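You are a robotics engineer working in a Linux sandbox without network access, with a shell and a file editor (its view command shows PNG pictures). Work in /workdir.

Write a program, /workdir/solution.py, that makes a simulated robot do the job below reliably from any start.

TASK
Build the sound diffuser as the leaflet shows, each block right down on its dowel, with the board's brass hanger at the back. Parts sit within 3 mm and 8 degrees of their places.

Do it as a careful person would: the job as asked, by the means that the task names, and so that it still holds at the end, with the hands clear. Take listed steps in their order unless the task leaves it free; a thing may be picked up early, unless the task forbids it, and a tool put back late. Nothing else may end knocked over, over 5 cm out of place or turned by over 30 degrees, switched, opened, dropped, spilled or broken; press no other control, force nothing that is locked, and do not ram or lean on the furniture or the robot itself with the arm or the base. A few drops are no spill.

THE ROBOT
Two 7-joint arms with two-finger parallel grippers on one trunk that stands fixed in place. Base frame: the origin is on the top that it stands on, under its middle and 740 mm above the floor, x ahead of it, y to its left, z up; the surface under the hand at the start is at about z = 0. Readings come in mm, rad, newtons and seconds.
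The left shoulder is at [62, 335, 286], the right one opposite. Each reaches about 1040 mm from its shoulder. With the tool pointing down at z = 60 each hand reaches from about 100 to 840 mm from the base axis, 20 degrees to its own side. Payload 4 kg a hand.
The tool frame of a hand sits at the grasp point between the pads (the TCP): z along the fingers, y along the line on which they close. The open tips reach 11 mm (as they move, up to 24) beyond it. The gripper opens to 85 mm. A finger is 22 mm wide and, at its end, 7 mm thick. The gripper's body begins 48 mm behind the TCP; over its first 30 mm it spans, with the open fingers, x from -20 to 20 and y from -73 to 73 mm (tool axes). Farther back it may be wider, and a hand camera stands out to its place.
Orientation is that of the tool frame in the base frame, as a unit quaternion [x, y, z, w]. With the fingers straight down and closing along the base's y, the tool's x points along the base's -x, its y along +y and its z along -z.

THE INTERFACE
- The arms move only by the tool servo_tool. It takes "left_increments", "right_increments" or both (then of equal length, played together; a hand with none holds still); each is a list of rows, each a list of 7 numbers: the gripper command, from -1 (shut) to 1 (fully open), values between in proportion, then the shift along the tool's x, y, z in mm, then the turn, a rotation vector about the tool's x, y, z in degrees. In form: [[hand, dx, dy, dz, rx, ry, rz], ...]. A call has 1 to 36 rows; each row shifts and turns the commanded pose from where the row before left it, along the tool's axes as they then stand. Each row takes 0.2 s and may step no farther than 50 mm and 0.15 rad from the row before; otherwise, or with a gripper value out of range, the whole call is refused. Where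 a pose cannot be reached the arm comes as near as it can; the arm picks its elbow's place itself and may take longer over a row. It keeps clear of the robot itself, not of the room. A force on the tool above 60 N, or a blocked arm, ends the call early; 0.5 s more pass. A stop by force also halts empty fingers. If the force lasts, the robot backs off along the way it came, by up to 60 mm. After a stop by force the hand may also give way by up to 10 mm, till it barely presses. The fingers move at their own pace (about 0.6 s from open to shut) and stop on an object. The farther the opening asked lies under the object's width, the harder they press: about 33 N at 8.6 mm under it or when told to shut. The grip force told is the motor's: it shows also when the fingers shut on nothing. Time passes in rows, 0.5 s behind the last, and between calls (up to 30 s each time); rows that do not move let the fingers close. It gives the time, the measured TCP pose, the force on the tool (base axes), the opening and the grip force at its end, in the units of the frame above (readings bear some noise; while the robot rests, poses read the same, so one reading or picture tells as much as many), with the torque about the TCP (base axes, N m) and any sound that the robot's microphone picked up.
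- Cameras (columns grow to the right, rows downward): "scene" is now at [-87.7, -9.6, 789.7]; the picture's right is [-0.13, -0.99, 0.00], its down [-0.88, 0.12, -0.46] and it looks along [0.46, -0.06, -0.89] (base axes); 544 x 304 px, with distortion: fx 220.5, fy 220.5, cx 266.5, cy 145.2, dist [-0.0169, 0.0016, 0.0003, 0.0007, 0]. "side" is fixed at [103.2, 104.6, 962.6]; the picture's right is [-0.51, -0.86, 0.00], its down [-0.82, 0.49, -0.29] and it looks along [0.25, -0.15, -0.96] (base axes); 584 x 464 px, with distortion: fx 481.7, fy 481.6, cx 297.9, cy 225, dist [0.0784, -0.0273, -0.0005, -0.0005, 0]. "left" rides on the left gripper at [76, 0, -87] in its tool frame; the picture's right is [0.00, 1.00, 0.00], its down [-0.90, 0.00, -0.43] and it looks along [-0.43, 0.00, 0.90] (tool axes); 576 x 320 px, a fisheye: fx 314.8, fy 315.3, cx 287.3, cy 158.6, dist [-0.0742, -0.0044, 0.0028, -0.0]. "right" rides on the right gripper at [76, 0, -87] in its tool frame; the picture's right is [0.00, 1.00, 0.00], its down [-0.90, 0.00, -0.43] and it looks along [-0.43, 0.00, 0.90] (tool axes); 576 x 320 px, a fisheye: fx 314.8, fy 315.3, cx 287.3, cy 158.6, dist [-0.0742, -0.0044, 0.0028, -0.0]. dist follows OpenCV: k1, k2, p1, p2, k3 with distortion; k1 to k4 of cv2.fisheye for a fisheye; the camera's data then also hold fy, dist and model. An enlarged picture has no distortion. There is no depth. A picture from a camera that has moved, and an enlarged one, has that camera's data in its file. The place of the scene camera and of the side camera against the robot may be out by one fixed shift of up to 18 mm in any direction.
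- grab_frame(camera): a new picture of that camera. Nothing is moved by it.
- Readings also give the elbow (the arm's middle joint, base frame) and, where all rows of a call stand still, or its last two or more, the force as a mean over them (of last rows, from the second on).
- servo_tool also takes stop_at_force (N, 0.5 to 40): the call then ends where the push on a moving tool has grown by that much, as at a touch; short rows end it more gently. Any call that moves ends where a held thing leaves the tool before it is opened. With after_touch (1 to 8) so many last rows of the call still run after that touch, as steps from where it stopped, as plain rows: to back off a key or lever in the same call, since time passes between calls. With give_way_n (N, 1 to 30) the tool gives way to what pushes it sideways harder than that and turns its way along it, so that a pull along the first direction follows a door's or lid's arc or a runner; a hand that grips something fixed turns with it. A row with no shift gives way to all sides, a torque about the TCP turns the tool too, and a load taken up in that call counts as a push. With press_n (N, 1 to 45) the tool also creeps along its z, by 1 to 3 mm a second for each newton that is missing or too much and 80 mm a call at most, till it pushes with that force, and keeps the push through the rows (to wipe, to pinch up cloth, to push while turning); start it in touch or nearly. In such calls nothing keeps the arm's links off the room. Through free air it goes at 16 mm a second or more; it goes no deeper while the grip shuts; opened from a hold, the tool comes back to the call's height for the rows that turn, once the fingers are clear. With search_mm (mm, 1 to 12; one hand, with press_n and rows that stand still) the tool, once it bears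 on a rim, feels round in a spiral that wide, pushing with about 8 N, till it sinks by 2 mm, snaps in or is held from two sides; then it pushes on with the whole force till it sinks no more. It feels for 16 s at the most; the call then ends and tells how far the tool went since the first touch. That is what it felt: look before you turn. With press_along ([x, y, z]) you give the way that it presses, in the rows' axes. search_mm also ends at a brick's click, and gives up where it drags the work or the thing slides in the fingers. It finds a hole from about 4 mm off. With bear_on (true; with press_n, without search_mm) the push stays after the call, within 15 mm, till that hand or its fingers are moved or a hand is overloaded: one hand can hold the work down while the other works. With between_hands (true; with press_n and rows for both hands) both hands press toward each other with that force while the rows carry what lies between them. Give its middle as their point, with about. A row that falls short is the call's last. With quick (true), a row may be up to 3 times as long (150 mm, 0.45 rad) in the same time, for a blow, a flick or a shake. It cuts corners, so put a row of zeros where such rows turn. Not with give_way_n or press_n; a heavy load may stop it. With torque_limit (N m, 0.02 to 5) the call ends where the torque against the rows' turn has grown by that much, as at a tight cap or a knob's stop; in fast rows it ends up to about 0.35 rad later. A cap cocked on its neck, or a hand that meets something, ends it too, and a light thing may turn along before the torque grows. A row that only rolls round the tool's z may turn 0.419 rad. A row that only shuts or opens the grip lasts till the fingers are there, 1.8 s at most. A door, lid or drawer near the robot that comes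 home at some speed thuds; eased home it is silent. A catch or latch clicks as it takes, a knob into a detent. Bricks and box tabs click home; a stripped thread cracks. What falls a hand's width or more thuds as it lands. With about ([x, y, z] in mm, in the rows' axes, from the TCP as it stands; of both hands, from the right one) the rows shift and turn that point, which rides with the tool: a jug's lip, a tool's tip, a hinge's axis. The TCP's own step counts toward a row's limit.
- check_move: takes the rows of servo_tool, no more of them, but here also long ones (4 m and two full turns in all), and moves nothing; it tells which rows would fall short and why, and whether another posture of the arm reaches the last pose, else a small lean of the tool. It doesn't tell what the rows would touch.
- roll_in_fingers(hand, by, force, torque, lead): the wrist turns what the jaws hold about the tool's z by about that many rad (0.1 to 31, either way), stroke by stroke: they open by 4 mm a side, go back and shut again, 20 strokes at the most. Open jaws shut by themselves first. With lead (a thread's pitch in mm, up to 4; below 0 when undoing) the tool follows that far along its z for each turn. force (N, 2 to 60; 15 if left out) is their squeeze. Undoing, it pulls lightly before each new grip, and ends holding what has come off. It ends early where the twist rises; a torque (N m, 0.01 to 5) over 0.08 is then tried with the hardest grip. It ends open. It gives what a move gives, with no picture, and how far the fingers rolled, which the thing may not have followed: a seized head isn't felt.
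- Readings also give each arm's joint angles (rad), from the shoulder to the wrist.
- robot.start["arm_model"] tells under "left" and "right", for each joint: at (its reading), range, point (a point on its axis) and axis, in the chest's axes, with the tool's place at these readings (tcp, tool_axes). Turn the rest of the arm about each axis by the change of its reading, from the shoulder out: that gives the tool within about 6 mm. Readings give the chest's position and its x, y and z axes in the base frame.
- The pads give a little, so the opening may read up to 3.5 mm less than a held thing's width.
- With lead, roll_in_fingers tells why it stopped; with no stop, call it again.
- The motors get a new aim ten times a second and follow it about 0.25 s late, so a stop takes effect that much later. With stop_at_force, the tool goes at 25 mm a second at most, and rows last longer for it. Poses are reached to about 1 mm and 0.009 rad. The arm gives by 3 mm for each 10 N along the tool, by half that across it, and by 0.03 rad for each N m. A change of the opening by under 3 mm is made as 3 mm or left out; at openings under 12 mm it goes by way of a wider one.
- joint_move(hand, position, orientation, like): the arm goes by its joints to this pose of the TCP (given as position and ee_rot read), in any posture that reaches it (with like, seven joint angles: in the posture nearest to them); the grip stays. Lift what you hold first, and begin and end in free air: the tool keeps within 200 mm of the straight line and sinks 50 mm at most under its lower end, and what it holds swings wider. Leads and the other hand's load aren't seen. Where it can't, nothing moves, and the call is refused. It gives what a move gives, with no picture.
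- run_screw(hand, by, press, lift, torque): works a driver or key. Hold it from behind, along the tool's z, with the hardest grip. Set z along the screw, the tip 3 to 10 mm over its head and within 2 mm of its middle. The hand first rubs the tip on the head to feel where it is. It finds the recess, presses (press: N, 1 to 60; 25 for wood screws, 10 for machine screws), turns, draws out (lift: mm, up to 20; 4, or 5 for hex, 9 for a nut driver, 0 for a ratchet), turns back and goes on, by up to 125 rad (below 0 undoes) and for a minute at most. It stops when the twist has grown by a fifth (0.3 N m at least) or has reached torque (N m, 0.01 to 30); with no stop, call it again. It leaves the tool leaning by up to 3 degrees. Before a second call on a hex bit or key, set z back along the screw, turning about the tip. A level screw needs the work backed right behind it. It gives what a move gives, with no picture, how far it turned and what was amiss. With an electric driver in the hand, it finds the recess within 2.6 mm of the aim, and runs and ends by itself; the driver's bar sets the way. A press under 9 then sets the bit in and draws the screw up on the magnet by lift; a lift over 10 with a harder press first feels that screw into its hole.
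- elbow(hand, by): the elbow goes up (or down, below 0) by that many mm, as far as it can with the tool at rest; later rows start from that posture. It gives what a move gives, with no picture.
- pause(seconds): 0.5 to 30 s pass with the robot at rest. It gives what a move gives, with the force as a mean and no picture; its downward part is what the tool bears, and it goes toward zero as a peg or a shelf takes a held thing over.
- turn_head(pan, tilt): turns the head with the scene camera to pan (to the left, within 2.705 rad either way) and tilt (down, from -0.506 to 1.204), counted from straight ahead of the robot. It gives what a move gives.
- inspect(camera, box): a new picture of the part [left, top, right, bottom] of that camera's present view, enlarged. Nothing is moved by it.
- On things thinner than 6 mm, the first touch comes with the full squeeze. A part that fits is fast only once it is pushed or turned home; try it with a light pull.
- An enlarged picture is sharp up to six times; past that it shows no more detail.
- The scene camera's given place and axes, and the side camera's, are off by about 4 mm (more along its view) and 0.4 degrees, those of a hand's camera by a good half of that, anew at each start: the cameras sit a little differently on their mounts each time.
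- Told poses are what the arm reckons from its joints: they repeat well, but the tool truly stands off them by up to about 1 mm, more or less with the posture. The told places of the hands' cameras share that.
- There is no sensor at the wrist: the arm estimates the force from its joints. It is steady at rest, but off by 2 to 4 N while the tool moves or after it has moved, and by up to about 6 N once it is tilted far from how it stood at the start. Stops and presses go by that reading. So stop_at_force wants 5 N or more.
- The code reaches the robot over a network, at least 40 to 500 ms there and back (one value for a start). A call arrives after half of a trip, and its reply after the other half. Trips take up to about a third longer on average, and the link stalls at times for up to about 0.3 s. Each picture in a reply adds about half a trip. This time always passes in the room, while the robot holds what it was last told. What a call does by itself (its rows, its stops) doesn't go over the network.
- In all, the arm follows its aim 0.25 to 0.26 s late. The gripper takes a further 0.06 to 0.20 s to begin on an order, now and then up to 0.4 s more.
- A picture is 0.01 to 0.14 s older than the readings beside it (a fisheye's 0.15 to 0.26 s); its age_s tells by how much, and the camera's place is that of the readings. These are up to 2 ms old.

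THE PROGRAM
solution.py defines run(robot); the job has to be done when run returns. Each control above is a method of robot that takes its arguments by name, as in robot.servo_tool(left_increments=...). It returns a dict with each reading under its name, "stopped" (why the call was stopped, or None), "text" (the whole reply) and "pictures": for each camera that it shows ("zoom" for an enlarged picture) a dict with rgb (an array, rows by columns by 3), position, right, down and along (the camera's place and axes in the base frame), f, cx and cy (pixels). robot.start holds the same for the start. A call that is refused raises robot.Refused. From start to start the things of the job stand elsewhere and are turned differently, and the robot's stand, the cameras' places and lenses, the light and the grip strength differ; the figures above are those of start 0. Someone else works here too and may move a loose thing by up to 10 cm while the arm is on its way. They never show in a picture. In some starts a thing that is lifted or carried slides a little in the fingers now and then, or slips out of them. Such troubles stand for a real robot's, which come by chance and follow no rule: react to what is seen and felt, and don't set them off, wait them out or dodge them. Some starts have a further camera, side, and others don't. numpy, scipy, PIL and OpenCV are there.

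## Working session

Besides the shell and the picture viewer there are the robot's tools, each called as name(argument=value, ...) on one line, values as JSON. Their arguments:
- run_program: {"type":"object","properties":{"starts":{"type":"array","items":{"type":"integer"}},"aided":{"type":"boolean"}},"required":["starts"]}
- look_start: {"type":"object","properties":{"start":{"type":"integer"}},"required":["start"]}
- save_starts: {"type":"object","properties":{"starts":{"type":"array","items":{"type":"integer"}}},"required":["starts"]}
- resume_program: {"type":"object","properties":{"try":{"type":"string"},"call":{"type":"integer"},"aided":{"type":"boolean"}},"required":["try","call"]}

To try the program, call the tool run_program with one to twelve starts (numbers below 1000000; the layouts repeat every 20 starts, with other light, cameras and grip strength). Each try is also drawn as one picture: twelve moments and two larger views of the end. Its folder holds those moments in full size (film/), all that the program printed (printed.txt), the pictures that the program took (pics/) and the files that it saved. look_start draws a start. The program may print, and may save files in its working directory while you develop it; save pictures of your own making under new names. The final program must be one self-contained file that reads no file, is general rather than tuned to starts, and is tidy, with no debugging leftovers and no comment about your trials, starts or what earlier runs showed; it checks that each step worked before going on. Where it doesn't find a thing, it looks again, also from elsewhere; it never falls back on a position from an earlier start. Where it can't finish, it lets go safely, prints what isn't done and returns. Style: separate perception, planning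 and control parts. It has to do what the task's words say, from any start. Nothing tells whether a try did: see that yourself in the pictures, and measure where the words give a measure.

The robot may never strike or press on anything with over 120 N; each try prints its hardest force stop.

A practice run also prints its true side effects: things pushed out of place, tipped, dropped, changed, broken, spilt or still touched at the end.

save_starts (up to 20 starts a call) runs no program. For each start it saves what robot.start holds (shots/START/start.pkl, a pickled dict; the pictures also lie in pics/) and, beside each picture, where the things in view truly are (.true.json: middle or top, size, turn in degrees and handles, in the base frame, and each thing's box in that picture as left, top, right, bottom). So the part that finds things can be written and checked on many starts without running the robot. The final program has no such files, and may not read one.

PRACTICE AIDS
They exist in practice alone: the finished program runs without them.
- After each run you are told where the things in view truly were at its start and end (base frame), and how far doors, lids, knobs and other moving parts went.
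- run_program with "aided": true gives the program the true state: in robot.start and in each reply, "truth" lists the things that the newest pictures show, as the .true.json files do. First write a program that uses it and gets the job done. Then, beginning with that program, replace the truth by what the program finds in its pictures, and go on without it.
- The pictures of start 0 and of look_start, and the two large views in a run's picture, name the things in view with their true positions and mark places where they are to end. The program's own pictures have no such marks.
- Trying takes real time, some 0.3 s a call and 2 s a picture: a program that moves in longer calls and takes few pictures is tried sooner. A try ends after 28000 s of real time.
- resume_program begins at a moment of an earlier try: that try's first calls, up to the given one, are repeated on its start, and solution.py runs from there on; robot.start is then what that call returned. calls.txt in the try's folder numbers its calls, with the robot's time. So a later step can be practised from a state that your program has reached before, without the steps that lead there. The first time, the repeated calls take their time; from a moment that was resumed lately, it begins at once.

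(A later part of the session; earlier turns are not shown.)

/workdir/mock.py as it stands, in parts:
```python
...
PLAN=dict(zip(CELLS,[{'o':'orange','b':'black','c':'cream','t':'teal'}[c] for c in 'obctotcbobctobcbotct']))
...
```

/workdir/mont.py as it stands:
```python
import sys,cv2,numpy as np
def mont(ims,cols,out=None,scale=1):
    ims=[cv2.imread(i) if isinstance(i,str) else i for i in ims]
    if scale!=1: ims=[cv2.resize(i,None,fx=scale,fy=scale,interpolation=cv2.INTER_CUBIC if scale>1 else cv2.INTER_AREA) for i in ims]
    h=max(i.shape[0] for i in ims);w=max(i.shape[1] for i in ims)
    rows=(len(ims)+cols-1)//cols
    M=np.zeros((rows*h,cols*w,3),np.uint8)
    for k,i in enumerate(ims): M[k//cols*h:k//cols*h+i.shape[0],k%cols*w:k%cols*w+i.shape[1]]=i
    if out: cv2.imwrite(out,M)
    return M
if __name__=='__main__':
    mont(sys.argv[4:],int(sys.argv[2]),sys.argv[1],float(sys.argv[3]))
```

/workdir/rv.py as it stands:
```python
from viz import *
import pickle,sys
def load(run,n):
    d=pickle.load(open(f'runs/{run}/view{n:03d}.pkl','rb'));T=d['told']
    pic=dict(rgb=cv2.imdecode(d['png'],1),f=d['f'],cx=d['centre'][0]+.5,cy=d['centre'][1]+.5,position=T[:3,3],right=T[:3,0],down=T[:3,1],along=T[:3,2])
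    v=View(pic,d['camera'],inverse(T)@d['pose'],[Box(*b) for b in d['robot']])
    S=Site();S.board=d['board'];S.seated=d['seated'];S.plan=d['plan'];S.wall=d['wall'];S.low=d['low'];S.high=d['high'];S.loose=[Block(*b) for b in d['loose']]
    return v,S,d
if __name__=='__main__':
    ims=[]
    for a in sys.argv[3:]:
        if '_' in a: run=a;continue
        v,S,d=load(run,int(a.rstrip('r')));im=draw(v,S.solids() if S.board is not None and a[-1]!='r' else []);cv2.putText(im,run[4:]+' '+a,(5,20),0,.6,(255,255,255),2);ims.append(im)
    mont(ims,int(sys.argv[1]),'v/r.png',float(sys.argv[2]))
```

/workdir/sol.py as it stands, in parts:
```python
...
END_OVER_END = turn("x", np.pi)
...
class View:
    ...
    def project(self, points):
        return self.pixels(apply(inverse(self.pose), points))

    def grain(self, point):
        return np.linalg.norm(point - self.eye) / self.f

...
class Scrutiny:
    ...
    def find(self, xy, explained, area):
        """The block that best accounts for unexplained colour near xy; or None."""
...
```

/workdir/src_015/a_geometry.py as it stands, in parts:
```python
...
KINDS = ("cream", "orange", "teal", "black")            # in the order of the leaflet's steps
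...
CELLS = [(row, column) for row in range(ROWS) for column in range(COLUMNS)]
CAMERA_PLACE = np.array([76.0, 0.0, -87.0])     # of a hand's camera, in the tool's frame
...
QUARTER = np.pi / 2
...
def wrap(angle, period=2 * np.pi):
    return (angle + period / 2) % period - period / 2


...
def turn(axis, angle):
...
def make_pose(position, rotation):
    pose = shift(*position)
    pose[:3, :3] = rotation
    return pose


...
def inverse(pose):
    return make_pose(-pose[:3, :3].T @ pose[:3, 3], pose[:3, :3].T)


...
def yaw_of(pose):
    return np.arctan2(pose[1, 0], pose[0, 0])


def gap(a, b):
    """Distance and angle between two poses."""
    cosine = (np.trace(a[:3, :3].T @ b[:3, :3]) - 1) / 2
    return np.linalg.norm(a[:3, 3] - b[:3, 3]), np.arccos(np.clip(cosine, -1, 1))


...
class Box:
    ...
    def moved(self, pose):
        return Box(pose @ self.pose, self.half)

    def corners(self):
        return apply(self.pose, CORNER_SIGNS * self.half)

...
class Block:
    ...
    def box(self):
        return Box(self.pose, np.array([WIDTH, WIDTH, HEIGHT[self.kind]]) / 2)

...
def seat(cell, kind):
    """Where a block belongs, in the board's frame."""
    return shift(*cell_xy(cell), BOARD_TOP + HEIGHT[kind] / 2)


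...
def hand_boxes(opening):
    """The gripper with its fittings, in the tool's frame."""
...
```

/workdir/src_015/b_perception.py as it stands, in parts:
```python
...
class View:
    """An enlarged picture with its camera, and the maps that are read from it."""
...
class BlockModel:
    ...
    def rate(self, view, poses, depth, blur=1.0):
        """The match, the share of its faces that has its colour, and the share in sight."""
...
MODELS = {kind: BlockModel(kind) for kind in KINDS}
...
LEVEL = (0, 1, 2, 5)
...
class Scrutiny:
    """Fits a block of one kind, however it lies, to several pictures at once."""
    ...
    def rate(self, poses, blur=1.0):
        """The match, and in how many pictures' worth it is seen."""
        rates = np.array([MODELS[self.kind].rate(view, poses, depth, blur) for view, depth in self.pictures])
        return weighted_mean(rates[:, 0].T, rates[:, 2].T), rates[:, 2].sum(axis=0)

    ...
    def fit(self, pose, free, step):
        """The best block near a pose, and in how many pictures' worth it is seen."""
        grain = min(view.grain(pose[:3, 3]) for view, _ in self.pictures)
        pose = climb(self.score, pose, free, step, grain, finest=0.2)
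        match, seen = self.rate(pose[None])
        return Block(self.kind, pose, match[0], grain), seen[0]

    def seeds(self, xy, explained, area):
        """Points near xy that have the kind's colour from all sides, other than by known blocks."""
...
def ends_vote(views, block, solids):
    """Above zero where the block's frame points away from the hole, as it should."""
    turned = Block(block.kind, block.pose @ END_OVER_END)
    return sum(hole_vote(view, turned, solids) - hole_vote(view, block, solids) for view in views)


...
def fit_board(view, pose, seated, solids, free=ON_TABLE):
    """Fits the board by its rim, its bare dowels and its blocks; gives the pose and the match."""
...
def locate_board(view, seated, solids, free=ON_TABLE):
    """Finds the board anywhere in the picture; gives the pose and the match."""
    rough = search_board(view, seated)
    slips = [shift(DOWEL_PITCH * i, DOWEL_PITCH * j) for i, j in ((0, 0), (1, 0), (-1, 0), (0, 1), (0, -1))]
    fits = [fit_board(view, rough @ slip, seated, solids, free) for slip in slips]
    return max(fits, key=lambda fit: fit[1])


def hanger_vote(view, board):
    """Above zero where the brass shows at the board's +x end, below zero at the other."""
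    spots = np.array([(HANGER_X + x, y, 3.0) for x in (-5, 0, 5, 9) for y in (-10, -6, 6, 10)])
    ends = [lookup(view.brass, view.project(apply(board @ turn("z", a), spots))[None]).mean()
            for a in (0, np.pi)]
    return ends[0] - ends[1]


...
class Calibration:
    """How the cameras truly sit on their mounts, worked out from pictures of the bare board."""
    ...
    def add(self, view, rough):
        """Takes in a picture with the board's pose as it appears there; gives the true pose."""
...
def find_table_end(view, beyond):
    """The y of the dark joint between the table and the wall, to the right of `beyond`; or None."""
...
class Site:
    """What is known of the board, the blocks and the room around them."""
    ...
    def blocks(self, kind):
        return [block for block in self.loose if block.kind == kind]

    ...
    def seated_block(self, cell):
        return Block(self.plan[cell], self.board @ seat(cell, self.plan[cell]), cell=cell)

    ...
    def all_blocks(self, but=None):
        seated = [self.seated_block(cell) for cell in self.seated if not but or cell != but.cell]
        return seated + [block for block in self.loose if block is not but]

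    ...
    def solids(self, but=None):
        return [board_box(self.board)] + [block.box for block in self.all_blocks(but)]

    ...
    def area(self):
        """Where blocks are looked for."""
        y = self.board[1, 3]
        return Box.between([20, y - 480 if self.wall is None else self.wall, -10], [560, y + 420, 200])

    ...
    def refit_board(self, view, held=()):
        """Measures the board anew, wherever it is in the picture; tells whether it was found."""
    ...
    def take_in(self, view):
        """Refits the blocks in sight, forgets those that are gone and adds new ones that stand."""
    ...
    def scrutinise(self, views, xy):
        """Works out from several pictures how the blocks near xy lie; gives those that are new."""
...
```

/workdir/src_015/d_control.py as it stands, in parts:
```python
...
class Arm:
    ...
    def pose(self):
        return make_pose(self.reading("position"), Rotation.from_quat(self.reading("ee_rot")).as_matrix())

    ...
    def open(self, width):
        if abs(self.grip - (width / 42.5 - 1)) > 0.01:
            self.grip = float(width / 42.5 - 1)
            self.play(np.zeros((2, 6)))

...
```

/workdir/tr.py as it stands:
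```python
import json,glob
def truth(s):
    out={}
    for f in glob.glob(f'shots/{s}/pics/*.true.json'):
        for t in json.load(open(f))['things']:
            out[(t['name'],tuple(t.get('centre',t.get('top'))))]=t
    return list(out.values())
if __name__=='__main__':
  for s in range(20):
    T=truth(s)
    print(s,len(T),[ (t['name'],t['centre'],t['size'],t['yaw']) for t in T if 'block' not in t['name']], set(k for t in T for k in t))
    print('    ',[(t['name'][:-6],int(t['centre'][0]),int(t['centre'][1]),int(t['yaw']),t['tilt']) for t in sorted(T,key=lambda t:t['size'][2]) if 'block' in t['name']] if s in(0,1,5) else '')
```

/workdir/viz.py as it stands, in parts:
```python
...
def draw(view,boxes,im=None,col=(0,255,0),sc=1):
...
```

```bash
cd /workdir && head -30 runs/015_start123/calls.txt | cut -c1-300; ls runs/015_start123/pics | tail -60 | head -30; cat runs/015_start123/pics/$(ls runs/015_start123/pics | grep json | tail -25 | head -1); cat viz.py mock.py
```

```text
1 2.4 s joint_move
2 5.8 s joint_move
3 7.3 s turn_head
4 8.8 s pause
5 9.2 s grab_frame
6 9.9 s inspect
7 11.6 s inspect
8 16.9 s joint_move
9 17.3 s inspect
10 24.1 s joint_move
11 24.6 s inspect
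12 30.8 s joint_move
13 31.3 s inspect
14 35.2 s joint_move
15 35.7 s inspect
16 38.0 s inspect
17 40.6 s joint_move
18 41.1 s inspect
19 41.8 s inspect
20 43.3 s inspect
21 48.2 s joint_move
22 48.7 s inspect
23 55.7 s joint_move
24 56.2 s inspect
25 62.5 s joint_move
26 63.0 s inspect
27 67.8 s joint_move
28 71.8 s joint_move
29 72.3 s inspect
30 78.2 s joint_move
303_zoom.json
303_zoom.png
309_zoom.json
309_zoom.png
313_zoom.json
313_zoom.png
316_zoom.json
316_zoom.png
317_zoom.json
317_zoom.png
318_zoom.json
318_zoom.png
319_zoom.json
319_zoom.png
320_zoom.json
320_zoom.png
321_zoom.json
321_zoom.png
322_zoom.json
322_zoom.png
323_zoom.json
323_zoom.png
324_zoom.json
324_zoom.png
325_zoom.json
325_zoom.png
326_zoom.json
326_zoom.png
328_zoom.json
328_zoom.png
{"position": [-84.2, -0.2, 792.3], "right": [-0.0022, -1.0, 0.0], "down": [-0.8683, 0.0019, -0.496], "along": [0.496, -0.0011, -0.8683], "f": 525.6, "cx": 351.1, "cy": 120.2, "age_s": 0.108}from sol import *
from mont import mont
np.set_printoptions(precision=2,suppress=True,linewidth=200)
NM={'shortest block':'cream','short block':'orange','tall block':'teal','tallest block':'black'}
def draw(view,boxes,im=None,col=(0,255,0),sc=1):
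    if im is None: im=cv2.resize(view.rgb[:,:,::-1].astype(np.uint8),None,fx=sc,fy=sc)
    for b in boxes:
        if apply(inverse(view.pose),b.corners())[:,2].min()<5: continue
        uv=((view.project(b.corners())+.5)*sc-.5)*16;e=apply(inverse(b.pose),view.eye)
        for i in range(8):
            for k,bit in enumerate((4,2,1)):
                if not i&bit and any(CORNER_SIGNS[i,a]*e[a]>b.half[a] for a in range(3) if a!=k): cv2.line(im,tuple(uv[i].astype(int)),tuple(uv[i|bit].astype(int)),col,1,cv2.LINE_AA,4)
    return im
import os;os.environ['OMP_NUM_THREADS']=os.environ['OPENBLAS_NUM_THREADS']='1'
from viz import *
from tr import truth
import pickle,time,sys,copy
d0=pickle.load(open('shots/0/start.pkl','rb'))
PLAN=dict(zip(CELLS,[{'o':'orange','b':'black','c':'cream','t':'teal'}[c] for c in 'obctotcbobctobcbotct']))
class FakeArm:
    def __init__(s,side): s.side=side;s.kinematics=Kinematics(d0['arm_model'][side],d0['chest position']);s.parked=True;s.load=None;s.opening=47
def job_of(S):
    J=Job.__new__(Job);J.site=S;J.arms={h:FakeArm(h) for h in OTHER};J.reach=Reach(S,J.arms);J.planner=Planner(S,J.reach)
    for h,a in J.arms.items(): a.joints=a.kinematics.posture(J.reach.parking(h))
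    return J
LAY=pickle.load(open('layouts.pkl','rb'))
def site_of(s):
    d=LAY[s];S=Site();S.plan=PLAN;S.board=d['board'];S.loose=[Block(*b) for b in d['loose']];S.low=d['low'];S.high=d['high'];S.wall=d['wall'] or S.board[1,3]-435;S.rack=S.high[1]+5
    return S
def tag(t): return '%s%s%.0f%s%s'%(t.block.kind[0],t.side[0].upper(),t.cost,'^%.0f'%np.degrees(tilt(t.block.pose@t.grasp)) if tilt(t.block.pose@t.grasp)>.02 else '','' if t.cell else 'T' if t.goal[2,2]>.9 else 'Y')
def do(J,t):
    S=J.site
    S.seated.pop(t.block.cell) if t.block.cell else S.loose.remove(t.block)
    a=J.arms[t.side];o=J.arms[OTHER[t.side]];a.parked=False;o.parked=True;o.joints=o.kinematics.posture(J.reach.parking(o.side))
    a.joints=a.kinematics.posture((S.board if t.cell else np.eye(4))@t.goal@t.grasp)
    if t.cell: S.note_seated(t.cell)
    else: S.loose.append(Block(t.block.kind,t.goal))
```

```bash
cd /workdir && awk '$2>490 && $2<640' runs/015_start123/calls.txt | tr '\n' ';' ; echo; ls runs/015_start123/pics | grep png | tr '\n' ' '; cat mont.py
```

```text
179 493.3 s joint_move;180 494.8 s servo_tool;181 495.3 s inspect;182 501.1 s servo_tool;183 502.9 s servo_tool;184 505.0 s servo_tool;185 508.5 s joint_move;186 509.0 s inspect;187 509.8 s inspect;188 510.7 s inspect;189 515.0 s joint_move;190 516.8 s servo_tool;191 517.2 s inspect;192 523.0 s joint_move;193 523.4 s inspect;194 529.4 s joint_move;195 529.8 s inspect;196 535.5 s joint_move;197 535.9 s inspect;198 540.3 s joint_move;199 540.7 s inspect;200 550.5 s joint_move;201 551.0 s inspect;202 556.7 s joint_move;203 557.1 s inspect;204 563.1 s joint_move;205 563.6 s inspect;206 569.3 s joint_move;207 569.8 s inspect;208 573.2 s joint_move;209 573.7 s inspect;210 579.9 s joint_move;211 580.3 s inspect;212 586.0 s joint_move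;213 586.5 s inspect;214 592.5 s joint_move;215 593.0 s inspect;216 598.7 s joint_move;217 599.1 s inspect;218 603.5 s joint_move;219 604.0 s inspect;220 607.9 s joint_move;221 608.4 s inspect;222 614.1 s joint_move;223 614.5 s inspect;224 620.5 s joint_move;225 621.0 s inspect;226 626.7 s joint_move;227 627.1 s inspect;228 630.3 s joint_move;229 630.8 s inspect;230 635.0 s joint_move;231 637.2 s servo_tool;232 637.6 s inspect;
000_left.png 000_right.png 000_scene.png 000_side.png 006_scene.png 007_zoom.png 008_zoom.png 011_zoom.png 014_zoom.png 017_zoom.png 019_zoom.png 020_zoom.png 023_zoom.png 024_zoom.png 025_zoom.png 028_zoom.png 032_zoom.png 035_zoom.png 039_zoom.png 042_zoom.png 046_zoom.png 053_zoom.png 058_zoom.png 062_zoom.png 070_zoom.png 071_zoom.png 072_zoom.png 076_zoom.png 079_zoom.png 081_zoom.png 084_zoom.png 086_zoom.png 089_zoom.png 092_zoom.png 100_zoom.png 101_zoom.png 102_zoom.png 104_zoom.png 107_zoom.png 109_zoom.png 112_zoom.png 114_zoom.png 118_zoom.png 123_zoom.png 130_zoom.png 137_zoom.png 143_zoom.png 148_zoom.png 151_zoom.png 157_zoom.png 161_zoom.png 167_zoom.png 173_zoom.png 177_zoom.png 181_zoom.png 186_zoom.png 191_zoom.png 194_zoom.png 199_zoom.png 204_zoom.png 207_zoom.png 212_zoom.png 217_zoom.png 220_zoom.png 225_zoom.png 226_zoom.png 227_zoom.png 231_zoom.png 233_zoom.png 235_zoom.png 237_zoom.png 239_zoom.png 242_zoom.png 244_zoom.png 246_zoom.png 248_zoom.png 250_zoom.png 253_zoom.png 255_zoom.png 257_zoom.png 259_zoom.png 261_zoom.png 263_zoom.png 266_zoom.png 268_zoom.png 270_zoom.png 272_zoom.png 275_zoom.png 277_zoom.png 280_zoom.png 282_zoom.png 284_zoom.png 286_zoom.png 291_zoom.png 296_zoom.png 300_zoom.png 303_zoom.png 309_zoom.png 313_zoom.png 316_zoom.png 317_zoom.png 318_zoom.png 319_zoom.png 320_zoom.png 321_zoom.png 322_zoom.png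 323_zoom.png 324_zoom.png 325_zoom.png 326_zoom.png 328_zoom.png 329_zoom.png 330_zoom.png 331_zoom.png 332_zoom.png 333_zoom.png 334_zoom.png 335_zoom.png 336_zoom.png 337_zoom.png 338_zoom.png 339_zoom.png 340_zoom.png 341_zoom.png 342_zoom.png 343_zoom.png import sys,cv2,numpy as np
def mont(ims,cols,out=None,scale=1):
    ims=[cv2.imread(i) if isinstance(i,str) else i for i in ims]
    if scale!=1: ims=[cv2.resize(i,None,fx=scale,fy=scale,interpolation=cv2.INTER_CUBIC if scale>1 else cv2.INTER_AREA) for i in ims]
    h=max(i.shape[0] for i in ims);w=max(i.shape[1] for i in ims)
    rows=(len(ims)+cols-1)//cols
    M=np.zeros((rows*h,cols*w,3),np.uint8)
    for k,i in enumerate(ims): M[k//cols*h:k//cols*h+i.shape[0],k%cols*w:k%cols*w+i.shape[1]]=i
    if out: cv2.imwrite(out,M)
    return M
if __name__=='__main__':
    mont(sys.argv[4:],int(sys.argv[2]),sys.argv[1],float(sys.argv[3]))
```

```bash
cd /workdir && P=runs/015_start123/pics; python mont.py v/r.png 3 0.62 $P/220_zoom.png $P/231_zoom.png $P/233_zoom.png $P/235_zoom.png $P/237_zoom.png $P/239_zoom.png
```

```text
(no output)
```

View /workdir/v/r.png

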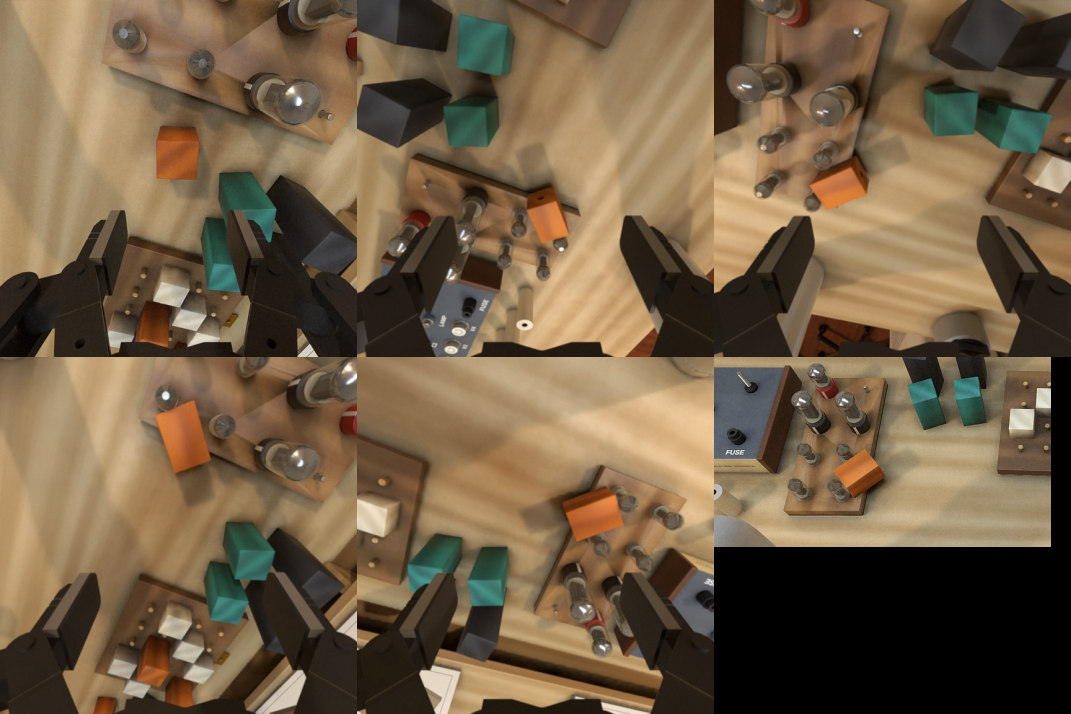

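```bash
cd /workdir && cat > rp.py <<'EOF'
from mock import *
import json,glob
def pics(run): return sorted(int(f.split('/')[-1].split('_')[0]) for f in glob.glob(f'runs/{run}/pics/*_zoom.png'))
def view(run,n,cam,cal,opening=85):
    d=json.load(open(f'runs/{run}/pics/{n:03d}_zoom.json'));d['rgb']=cv2.imread(f'runs/{run}/pics/{n:03d}_zoom.png')[...,::-1]
    if d['position'][2]>700: cam='scene'
    boxes=[]
    if cam!='scene':
        R=np.c_[d['right'],d['down'],d['along']];Rc=Rotation.from_matrix(np.c_[[0,1,0],[-.9026,0,-.4305],[-.4305,0,.9026]]).as_matrix()
        tool=make_pose(d['position'],R)@inverse(make_pose(CAMERA_PLACE,Rc));boxes=[b.moved(tool) for b in hand_boxes(opening) if b.pose[0,3]<30]
    return View(d,cam,cal.mounts[cam],boxes)
def survey(run):
    P=pics(run);cal=Calibration();S=Site()
    v=view(run,P[1],'scene',cal);r,m=locate_board(v,{},[],LEVEL);S.board=cal.add(v,r);votes=hanger_vote(v,S.board)
    hands=[n for n in P if json.load(open(f'runs/{run}/pics/{n:03d}_zoom.json'))['position'][2]<700][:6]
    for k,n in enumerate(hands):
        v=view(run,n,'right' if k<3 else 'left',cal);r,m=locate_board(v,{},[],LEVEL)
        if abs(wrap(yaw_of(r)-yaw_of(S.board)))>QUARTER: r=r@turn('z',np.pi)
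        S.board=cal.add(v,r);votes+=hanger_vote(v,S.board)
    if votes<0: S.board=S.board@turn('z',np.pi)
    S.plan=PLAN
    return S,cal,P
EOF
cat > t2.py <<'EOF'
from rp import *
run='015_start127';S,cal,P=survey(run);print(S.board[:3,3],np.degrees(yaw_of(S.board)))
print([(n,int(json.load(open(f'runs/{run}/pics/{n:03d}_zoom.json'))['position'][2])) for n in P if 300<n<420])
pickle.dump((S,cal),open('v/s127.pkl','wb'))
run='015_start123';S,cal,P=survey(run);print(S.board[:3,3],np.degrees(yaw_of(S.board)))
pickle.dump((S,cal),open('v/s123.pkl','wb'))
EOF
python t2.py
```

```text
[361.67 -79.3    0.  ] 4.764661618216897
[(301, 251), (307, 334), (311, 273), (314, 296), (317, 296), (319, 296), (321, 297), (323, 792), (324, 792), (325, 792), (326, 792), (328, 296), (331, 296), (333, 297), (335, 297), (337, 792), (339, 296), (341, 296), (343, 297), (346, 296), (348, 792), (350, 296), (352, 296), (354, 297), (356, 296), (358, 792), (362, 298), (364, 297), (366, 297), (368, 297), (370, 792), (372, 298), (374, 297), (377, 297), (379, 297), (381, 792), (383, 297), (385, 296), (387, 297), (389, 297), (391, 792), (394, 296), (396, 296), (398, 297), (400, 296), (402, 792), (404, 296), (406, 296), (408, 297), (410, 296), (413, 792), (415, 298), (417, 298), (419, 297)]
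[379.8  -28.23   0.  ] -1.8290181215774255
```

```bash
cd /workdir && cat > t2.py <<'EOF'
from rp import *
run='015_start127';S,cal=pickle.load(open('v/s127.pkl','rb'));S.seated=dict(PLAN)
for side in ('left','right'):
    V=[view(run,n,side,cal) for n in (314,317,319,321,323)]
    print(side,[round(fit_board(v,S.board,S.seated,[])[1],2) for v in V],[gap(fit_board(v,S.board,S.seated,[])[0],S.board)[0].round(1) for v in V])
    for cell in CELLS:
        b=S.seated_block(cell);sc=Scrutiny(V,b.kind,S.solids(but=b));(m,),(seen,)=sc.rate(b.pose[None],2.0);fit,_=sc.fit(b.pose,LEVEL,1.5)
        if fit.match<.5: print(cell,b.kind,'m %.2f seen %.2f fit %.2f'%(m,seen,fit.match),(inverse(b.pose)@fit.pose)[:3,3],np.array([MODELS[b.kind].rate(v,b.pose[None],d)[:,0] for v,d in sc.pictures]).T.round(2).tolist())
mont([v.rgb[...,::-1].astype(np.uint8) for v in V],3,'v/r.png',.65)
EOF
python t2.py
```

```text
left [np.float64(0.7), np.float64(0.73), np.float64(0.71), np.float64(0.72), np.float64(0.79)] [np.float64(5.5), np.float64(6.3), np.float64(5.8), np.float64(5.1), np.float64(0.8)]
(0, 0) orange m 0.35 seen 1.64 fit 0.40 [-1.43  0.94  1.19] [[-0.1, 0.08, 0.29, -0.03, 0.77], [0.4, 0.39, 0.66, 0.58, 0.96], [0.06, 0.37, 0.67, 0.15, 0.4]]
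(0, 1) black m 0.33 seen 3.58 fit 0.33 [-5.78  1.3   0.82] [[0.12, 0.21, 0.21, 0.15, 0.83], [0.69, 0.71, 0.98, 0.93, 0.96], [0.57, 0.89, 0.65, 0.78, 0.69]]
(0, 2) cream m -0.00 seen 1.04 fit 0.23 [-0.26 -6.82 -1.95] [[0.08, -0.05, -0.07, -0.45, 0.43], [0.0, 0.0, 0.0, 0.0, 0.37], [0.1, 0.76, 0.11, 0.0, 0.07]]
(0, 3) teal m 0.39 seen 2.82 fit 0.40 [-0.4  -0.28  0.24] [[0.33, 0.29, 0.21, 0.35, 0.83], [0.94, 0.97, 0.85, 0.91, 0.99], [0.47, 1.0, 0.47, 0.41, 0.47]]
(0, 4) orange m 0.30 seen 1.60 fit 0.36 [-1.95 -1.65 -3.37] [[0.4, 0.23, 0.01, 0.02, 0.59], [0.86, 0.68, 0.48, 0.0, 0.63], [0.54, 0.67, 0.23, 0.05, 0.12]]
(1, 0) teal m 0.43 seen 3.39 fit 0.45 [-0.62  0.74 -1.5 ] [[0.2, 0.21, 0.41, 0.22, 0.82], [0.68, 0.84, 1.0, 0.96, 1.0], [0.57, 0.47, 1.0, 0.57, 0.78]]
(1, 1) cream m 0.07 seen 1.05 fit 0.16 [0.17 2.   1.44] [[-0.5, -0.29, 0.07, 0.04, 0.32], [0.0, 0.0, 0.0, 0.01, 0.08], [0.02, 0.14, 0.39, 0.27, 0.21]]
(1, 2) black m 0.39 seen 3.47 fit 0.40 [-0.01 -0.14  0.31] [[0.4, 0.28, 0.3, 0.26, 0.75], [1.0, 0.9, 0.99, 0.97, 0.97], [0.57, 0.74, 0.78, 0.74, 0.63]]
(1, 3) orange m 0.34 seen 0.96 fit 0.41 [ 0.91 -3.4  -2.18] [[0.38, 0.21, 0.14, 0.23, 0.34], [0.65, 0.62, 0.0, 0.38, 0.19], [0.29, 0.35, 0.0, 0.15, 0.17]]
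(1, 4) black m 0.35 seen 3.13 fit 0.38 [ 1.62 -2.32 -2.94] [[0.36, 0.22, 0.11, 0.27, 0.77], [0.99, 0.95, 0.73, 0.94, 1.0], [0.91, 0.59, 0.68, 0.35, 0.59]]
(2, 0) cream m 0.13 seen 0.93 fit 0.26 [-0.65  0.43 -3.14] [[-0.5, -0.17, 0.19, -0.04, 0.32], [0.0, 0.05, 0.21, 0.04, 0.0], [0.0, 0.12, 0.67, 0.14, 0.0]]
(2, 1) teal m 0.48 seen 3.10 fit 0.46 [ 0.75  0.76 -0.31] [[0.38, 0.45, 0.4, 0.29, 0.79], [0.94, 0.91, 0.87, 0.99, 1.0], [0.67, 0.49, 0.73, 0.67, 0.55]]
(2, 2) orange m 0.41 seen 1.62 fit 0.44 [-0.1  -1.19 -0.14] [[0.24, 0.14, 0.28, 0.35, 0.68], [0.49, 0.49, 0.65, 0.98, 0.66], [0.24, 0.24, 0.38, 0.52, 0.25]]
(2, 3) black m 0.39 seen 3.30 fit 0.40 [ 0.76 -0.75  0.  ] [[0.3, 0.31, 0.24, 0.28, 0.74], [1.0, 0.93, 0.73, 0.99, 0.97], [0.8, 0.68, 0.56, 0.63, 0.63]]
(2, 4) cream m -0.05 seen 1.29 fit 0.28 [-4.37 -1.96  2.38] [[-0.21, -0.24, -0.04, -0.14, 0.4], [0.03, 0.0, 0.0, 0.02, 0.31], [1.0, 0.02, 0.0, 0.12, 0.14]]
(3, 0) black m 0.46 seen 3.69 fit 0.45 [-1.12  0.09  0.82] [[0.27, 0.11, 0.35, 0.35, 0.77], [0.73, 0.68, 0.78, 0.94, 0.99], [0.37, 0.59, 0.87, 0.85, 1.0]]
(3, 1) orange m 0.37 seen 2.50 fit 0.42 [ 1.09  2.47 -3.  ] [[-0.05, 0.21, 0.09, 0.25, 0.67], [0.43, 0.44, 0.37, 0.72, 0.76], [0.31, 0.19, 0.25, 1.0, 0.75]]
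(3, 2) teal m 0.40 seen 3.49 fit 0.42 [ 3.31 -1.78 -4.36] [[0.19, 0.13, 0.28, 0.29, 0.76], [0.87, 0.65, 0.85, 0.98, 0.97], [0.57, 0.51, 0.53, 1.0, 0.88]]
(3, 3) cream m 0.28 seen 1.76 fit 0.31 [ 0.31 -0.03 -0.14] [[-0.18, -0.5, 0.55, 0.11, 0.51], [0.01, 0.0, 0.81, 0.03, 0.42], [0.33, 0.0, 0.1, 0.64, 0.69]]
(3, 4) teal m 0.39 seen 3.45 fit 0.43 [ 2.05 -1.68 -2.18] [[0.24, -0.09, 0.12, 0.38, 0.74], [0.92, 0.66, 0.72, 0.97, 1.0], [0.98, 0.27, 0.45, 0.86, 0.88]]
right [np.float64(0.72), np.float64(0.74), np.float64(0.73), np.float64(0.73), np.float64(0.79)] [np.float64(1.0), np.float64(0.9), np.float64(0.3), np.float64(1.0), np.float64(0.8)]
(0, 2) cream m 0.18 seen 1.28 fit 0.29 [-0.1  -1.19  0.88] [[0.38, 0.16, 0.17, -0.5, 0.43], [0.0, 0.0, 0.0, 0.0, 0.37], [0.1, 1.0, 0.11, 0.0, 0.07]]
(1, 1) cream m 0.28 seen 1.10 fit 0.33 [ 0.44 -0.86  0.17] [[0.28, 0.13, 0.21, 0.35, 0.32], [0.0, 0.0, 0.0, 0.0, 0.08], [0.0, 0.17, 0.39, 0.33, 0.21]]
(2, 0) cream m 0.31 seen 0.93 fit 0.45 [ 2.54 -0.21 -2.69] [[-0.5, 0.31, 0.34, 0.36, 0.32], [0.0, 0.26, 0.22, 0.3, 0.0], [0.0, 0.12, 0.67, 0.14, 0.0]]
(2, 4) cream m 0.21 seen 1.29 fit 0.38 [ 0.18 -1.52 -1.5 ] [[0.12, 0.42, 0.42, 0.2, 0.4], [0.06, 0.0, 0.0, 0.01, 0.31], [1.0, 0.02, 0.0, 0.12, 0.14]]
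(3, 3) cream m 0.37 seen 1.76 fit 0.43 [-0.09 -1.12 -0.06] [[0.22, -0.5, 0.55, 0.25, 0.51], [0.22, 0.0, 0.32, 0.05, 0.42], [0.33, 0.0, 0.1, 0.64, 0.69]]
```

View /workdir/v/r.png

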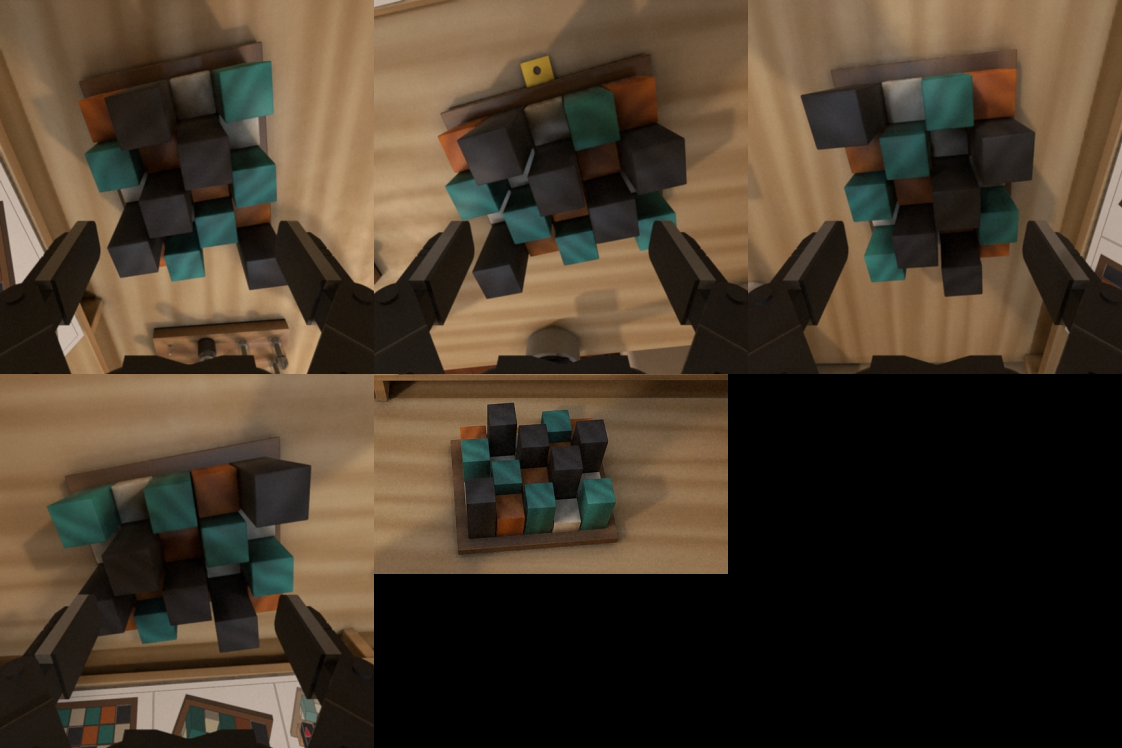

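```bash
cd /workdir && cat > t_seat.py <<'EOF'
from mock import *
from rv import load
import glob,re
from collections import defaultdict
from multiprocessing import Pool
def one(f):
    run=f.split('/')[1];L=open(f).read().split('\n');last=[];out=[]
    for l in L:
        m=re.search(r'look (\w+) pic (\d+)',l)
        if m: last.append(int(m[2]))
        m=re.search(r'SCRUT \[(.*?)\] (\d)',l)
        if m:
            D=[load(run,n) for n in last[-int(m[2]):]];V=[d[0] for d in D];S=D[-1][1];xy=np.array(m[1].split(),float)
            if np.linalg.norm(xy-S.board[:2,3])>150: continue
            S.refit_board(V[0])
            for cell in CELLS:
                if cell not in S.seated and (S.plan[cell]!='cream' and hash(cell)%3): continue
                b=S.seated_block(cell);sc=Scrutiny(V,b.kind,S.solids(but=b));(mm,),(seen,)=sc.rate(b.pose[None],2.0)
                if seen<.5+.15*len(V): continue
                fit,_=sc.fit(b.pose,LEVEL,1.5);off=inverse(b.pose)@fit.pose
                amiss=np.hypot(*off[:2,3])>5 or off[2,3]>7 or abs(wrap(yaw_of(off),QUARTER))>np.radians(6)
                out.append((run,last[-1],cell,b.kind,cell in S.seated,len(S.seated),round(mm,2),round(fit.match,2),bool(amiss)))
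    return out
if __name__=='__main__':
    F=sorted(glob.glob('runs/01[0-4]*/log.txt'))
    R=sum(Pool(2).map(one,F,1),[]);pickle.dump(R,open('v/seat.pkl','wb'))
    for k in KINDS:
        for s in (True,False):
            a=np.array([r[7] for r in R if r[3]==k and r[4]==s]);print(k,s,len(a),np.percentile(a,[0,1,3,10,50,90,97,99,100]))
EOF
timeout 570 python t_seat.py
```

```text
cream True 229 [-0.09  0.27  0.37  0.42  0.71  0.77  0.79  0.81  0.82]
cream False 73 [-0.38 -0.37 -0.35 -0.34 -0.3  -0.22  0.35  0.51  0.54]
orange True 186 [0.1  0.4  0.58 0.65 0.72 0.77 0.79 0.8  0.81]
orange False 31 [-0.36 -0.35 -0.34 -0.34 -0.32 -0.26 -0.24 -0.24 -0.24]
teal True 176 [0.53 0.69 0.71 0.73 0.78 0.81 0.82 0.83 0.84]Traceback (most recent call last):
  File "/workdir/t_seat.py", line 29, in <module>
    a=np.array([r[7] for r in R if r[3]==k and r[4]==s]);print(k,s,len(a),np.percentile(a,[0,1,3,10,50,90,97,99,100]))
                                                                          ~~~~~~~~~~~~~^^^^^^^^^^^^^^^^^^^^^^^^^^^^^^
    return _quantile_unchecked(
        a, q, axis, out, overwrite_input, method, keepdims, weights)
    return _ureduce(a,
                    func=_quantile_ureduce_func,
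    ...<5 lines>...
                    overwrite_input=overwrite_input,
                    method=method)
    r = func(a, **kwargs)
    result = _quantile(arr,
                       quantiles=q,
    ...<2 lines>...
                       out=out,
                       weights=wgt)
    slices_having_nans = np.isnan(arr[-1, ...])
                                  ~~~^^^^^^^^^
IndexError: index -1 is out of bounds for axis 0 with size 0
```

```bash
cd /workdir && python -c "
import pickle
R=pickle.load(open('v/seat.pkl','rb'))
for r in R:
    if (r[4] and (r[7]<.41 or r[8])) or (not r[4] and r[7]>-.2): print(*r)
"
cat > t2.py <<'EOF'
from rp import *
run='015_start123';S,cal=pickle.load(open('v/s123.pkl','rb'))
for n in (19,20,24,25):
    v=view(run,n,'scene',cal)
    if S.wall is None: S.wall=find_table_end(v,S.board[1,3]-250)
    S.take_in(v)
print(S.low,S.high,S.wall,[len(S.blocks(k)) for k in KINDS])
S.loose=[b for b in S.loose if b.kind in('teal','black')];S.seated={c:k for c,k in PLAN.items() if k in('cream','orange') and c!=(3,1)};S.tumbled=True
V=[view(run,n,'right',cal) for n in (231,233,235,237,239)]
r=S.scrutinise(V,np.array([310,235.]))
for b in r: print(b.kind,b.pose,b.match,b.box.corners()[:,2].min(),ends_vote(V,b,S.solids(but=b)))
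sc=Scrutiny(V,'orange',S.solids(but=r[0] if r else None))
print(sc.seeds(np.array([310,235.]),[b.box for b in S.all_blocks() if b.kind=='orange' and b.cell],S.area()))
pickle.dump((S,V),open('v/s123b.pkl','wb'))
EOF
python t2.py
```

```text
010_start42 163 (2, 3) black False 16 -0.03 0.05 False
010_start42 226 (1, 1) cream True 19 0.18 0.31 False
010_start42 226 (2, 3) black False 19 0.07 0.08 False
010_start42 226 (3, 0) black True 19 -0.19 -0.14 False
010_start42 283 (2, 0) cream False 17 0.52 0.54 False
010_start42 283 (2, 3) black False 17 0.06 0.08 False
010_start59 269 (0, 1) black False 7 -0.17 -0.18 False
010_start59 269 (2, 3) black False 7 -0.15 -0.12 False
011_start54 79 (1, 1) cream True 20 0.29 0.38 False
011_start58 78 (3, 3) cream True 20 0.39 0.4 False
013_start81 66 (0, 1) black False 7 -0.13 -0.08 False
013_start81 66 (2, 3) black False 7 -0.07 -0.11 False
013_start81 112 (0, 1) black False 10 -0.07 -0.03 False
013_start81 112 (2, 3) black False 10 0.08 0.24 True
013_start81 189 (2, 4) cream True 20 0.28 0.38 False
013_start81 189 (3, 3) cream True 20 0.33 0.38 False
013_start84 96 (0, 1) black False 11 -0.21 -0.15 False
013_start84 96 (2, 3) black False 11 -0.0 0.04 False
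013_start85 31 (0, 2) cream False 1 -0.03 0.5 True
013_start85 56 (0, 2) cream False 1 -0.0 0.45 True
013_start88 62 (2, 3) black False 5 -0.23 -0.17 True
013_start90 64 (2, 3) black False 4 -0.22 -0.16 False
013_start96 64 (0, 1) black False 9 -0.15 -0.12 False
013_start96 64 (2, 3) black False 9 -0.07 -0.07 True
013_start96 98 (0, 1) black False 14 -0.03 -0.05 False
013_start96 98 (2, 3) black False 14 -0.01 0.03 False
013_start99 71 (2, 4) cream False 0 -0.36 -0.16 True
014_start100 28 (2, 3) black False 2 -0.22 -0.17 True
014_start100 130 (1, 1) cream True 20 0.3 0.33 False
014_start103 31 (0, 1) black False 3 -0.24 -0.18 False
014_start103 48 (0, 1) black False 3 -0.22 -0.15 False
014_start103 78 (0, 1) black False 6 -0.21 -0.14 False
014_start103 78 (2, 3) black False 6 -0.11 -0.11 False
014_start103 110 (0, 1) black False 13 -0.12 -0.08 False
014_start103 110 (2, 3) black False 13 0.0 0.03 False
014_start103 145 (0, 1) black False 15 -0.09 -0.07 False
014_start103 145 (2, 3) black False 15 0.01 0.18 True
014_start103 221 (1, 1) cream True 20 0.27 0.34 False
014_start103 221 (3, 3) cream True 20 0.32 0.37 False
014_start106 56 (2, 3) black False 8 -0.09 -0.08 False
014_start106 182 (2, 4) cream True 20 0.4 0.4 False
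014_start107 99 (0, 1) black False 13 -0.11 -0.07 False
014_start107 99 (2, 3) black False 13 -0.01 0.02 False
014_start107 147 (0, 2) cream True 20 0.22 0.3 False
014_start107 147 (2, 4) cream True 20 0.36 0.4 False
014_start111 93 (0, 1) black False 6 -0.14 -0.14 False
014_start111 93 (2, 3) black False 6 -0.23 -0.17 False
014_start111 166 (0, 1) black False 14 -0.15 -0.14 True
014_start111 166 (1, 1) cream True 14 0.24 0.26 False
014_start111 166 (1, 3) orange True 14 0.3 0.3 False
014_start111 166 (2, 2) orange True 14 0.12 0.1 False
014_start111 166 (2, 3) black False 14 -0.11 -0.07 False
014_start112 94 (0, 1) black False 14 -0.12 -0.13 False
014_start112 94 (2, 3) black False 14 -0.05 0.03 False
014_start112 138 (1, 1) cream True 20 0.33 0.39 False
014_start113 75 (0, 1) black False 11 -0.18 -0.15 False
014_start113 75 (2, 3) black False 11 0.04 0.08 False
014_start113 98 (0, 1) black False 15 -0.02 0.12 True
014_start113 98 (0, 2) cream True 15 -0.15 -0.09 False
014_start113 98 (1, 1) cream True 15 0.09 0.12 False
014_start113 98 (2, 3) black False 15 -0.13 -0.08 True
014_start114 84 (0, 1) black False 7 -0.19 -0.17 False
014_start114 84 (2, 3) black False 7 -0.11 -0.12 False
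014_start114 140 (0, 1) black False 14 -0.16 -0.1 True
014_start114 140 (2, 3) black False 14 -0.03 -0.0 False
014_start114 169 (0, 1) black False 17 -0.16 -0.14 False
014_start114 169 (2, 3) black False 17 0.11 0.07 False
014_start117 64 (0, 1) black False 9 -0.1 -0.1 True
014_start117 64 (2, 3) black False 9 -0.14 -0.11 True
014_start118 103 (0, 1) black False 14 -0.2 -0.12 False
014_start118 103 (2, 3) black False 14 -0.05 0.01 False
[ 163.61 -412.69] [530.12 236.57] -471.0 [5, 4, 5, 5]
[array([275., 284.,  24.]), array([436., 375.,  10.]), array([247., 319.,  10.]), array([268., 319.,  52.]), array([422., 361.,  52.]), array([303., 291.,  59.])]
```

```bash
cd /workdir && cat ed.py && cat > t2.py <<'EOF'
from rp import *
S,V=pickle.load(open('v/s123b.pkl','rb'))
import sol
sc=Scrutiny(V,'orange',S.solids())
old=sol.overlap
def ov(b,o):
    r=old(b,o);return max(r,-15)
sol.overlap=ov
b=sc.find(np.array([310,235.]),[b.box for b in S.all_blocks() if b.kind=='orange'],S.area())
print(b.pose,b.match,sc.rate(b.pose[None]),b.box.corners()[:,2].min(),ends_vote(V,b,S.solids()))
if ends_vote(V,b,S.solids())<0: b.pose=b.pose@END_OVER_END
S.loose.append(b);pickle.dump((S,V),open('v/s123c.pkl','wb'))
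ims=[]
for v in V:
    im=draw(v,[b.box],sc=3);uv=v.project(b.pose[:3,3])*3;r=3*75/v.grain(b.pose[:3,3]);k=180/r
    ims.append(cv2.warpAffine(im,np.array([[k,0,180-k*uv[0]],[0,k,180-k*uv[1]]]),(360,360),flags=cv2.INTER_AREA))
mont(ims,3,'v/r.png')
EOF
python t2.py
```

```text
def sub(f,a,b,n=1):
    s=open(f).read();assert s.count(a)>=1,(f,a);assert n!=1 or s.count(a)==1,(f,a,s.count(a));open(f,'w').write(s.replace(a,b))
def cut(f,a,b,new):
    s=open(f).read();i=s.index(a);j=s.index(b,i) if b else len(s);open(f,'w').write(s[:i]+new+s[j:])
A,B,C,D,E=['src/'+n for n in('a_geometry.py','b_perception.py','c_planning.py','d_control.py','e_job.py')]
[[  0.     0.75   0.67 272.5 ]
 [  0.02   0.67  -0.75 290.52]
 [ -1.     0.01  -0.01  39.57]
 [  0.     0.     0.     1.  ]] 0.6995543566392267 (array([0.7]), array([5.])) 20.088996743453116 -0.5910315354431688
```

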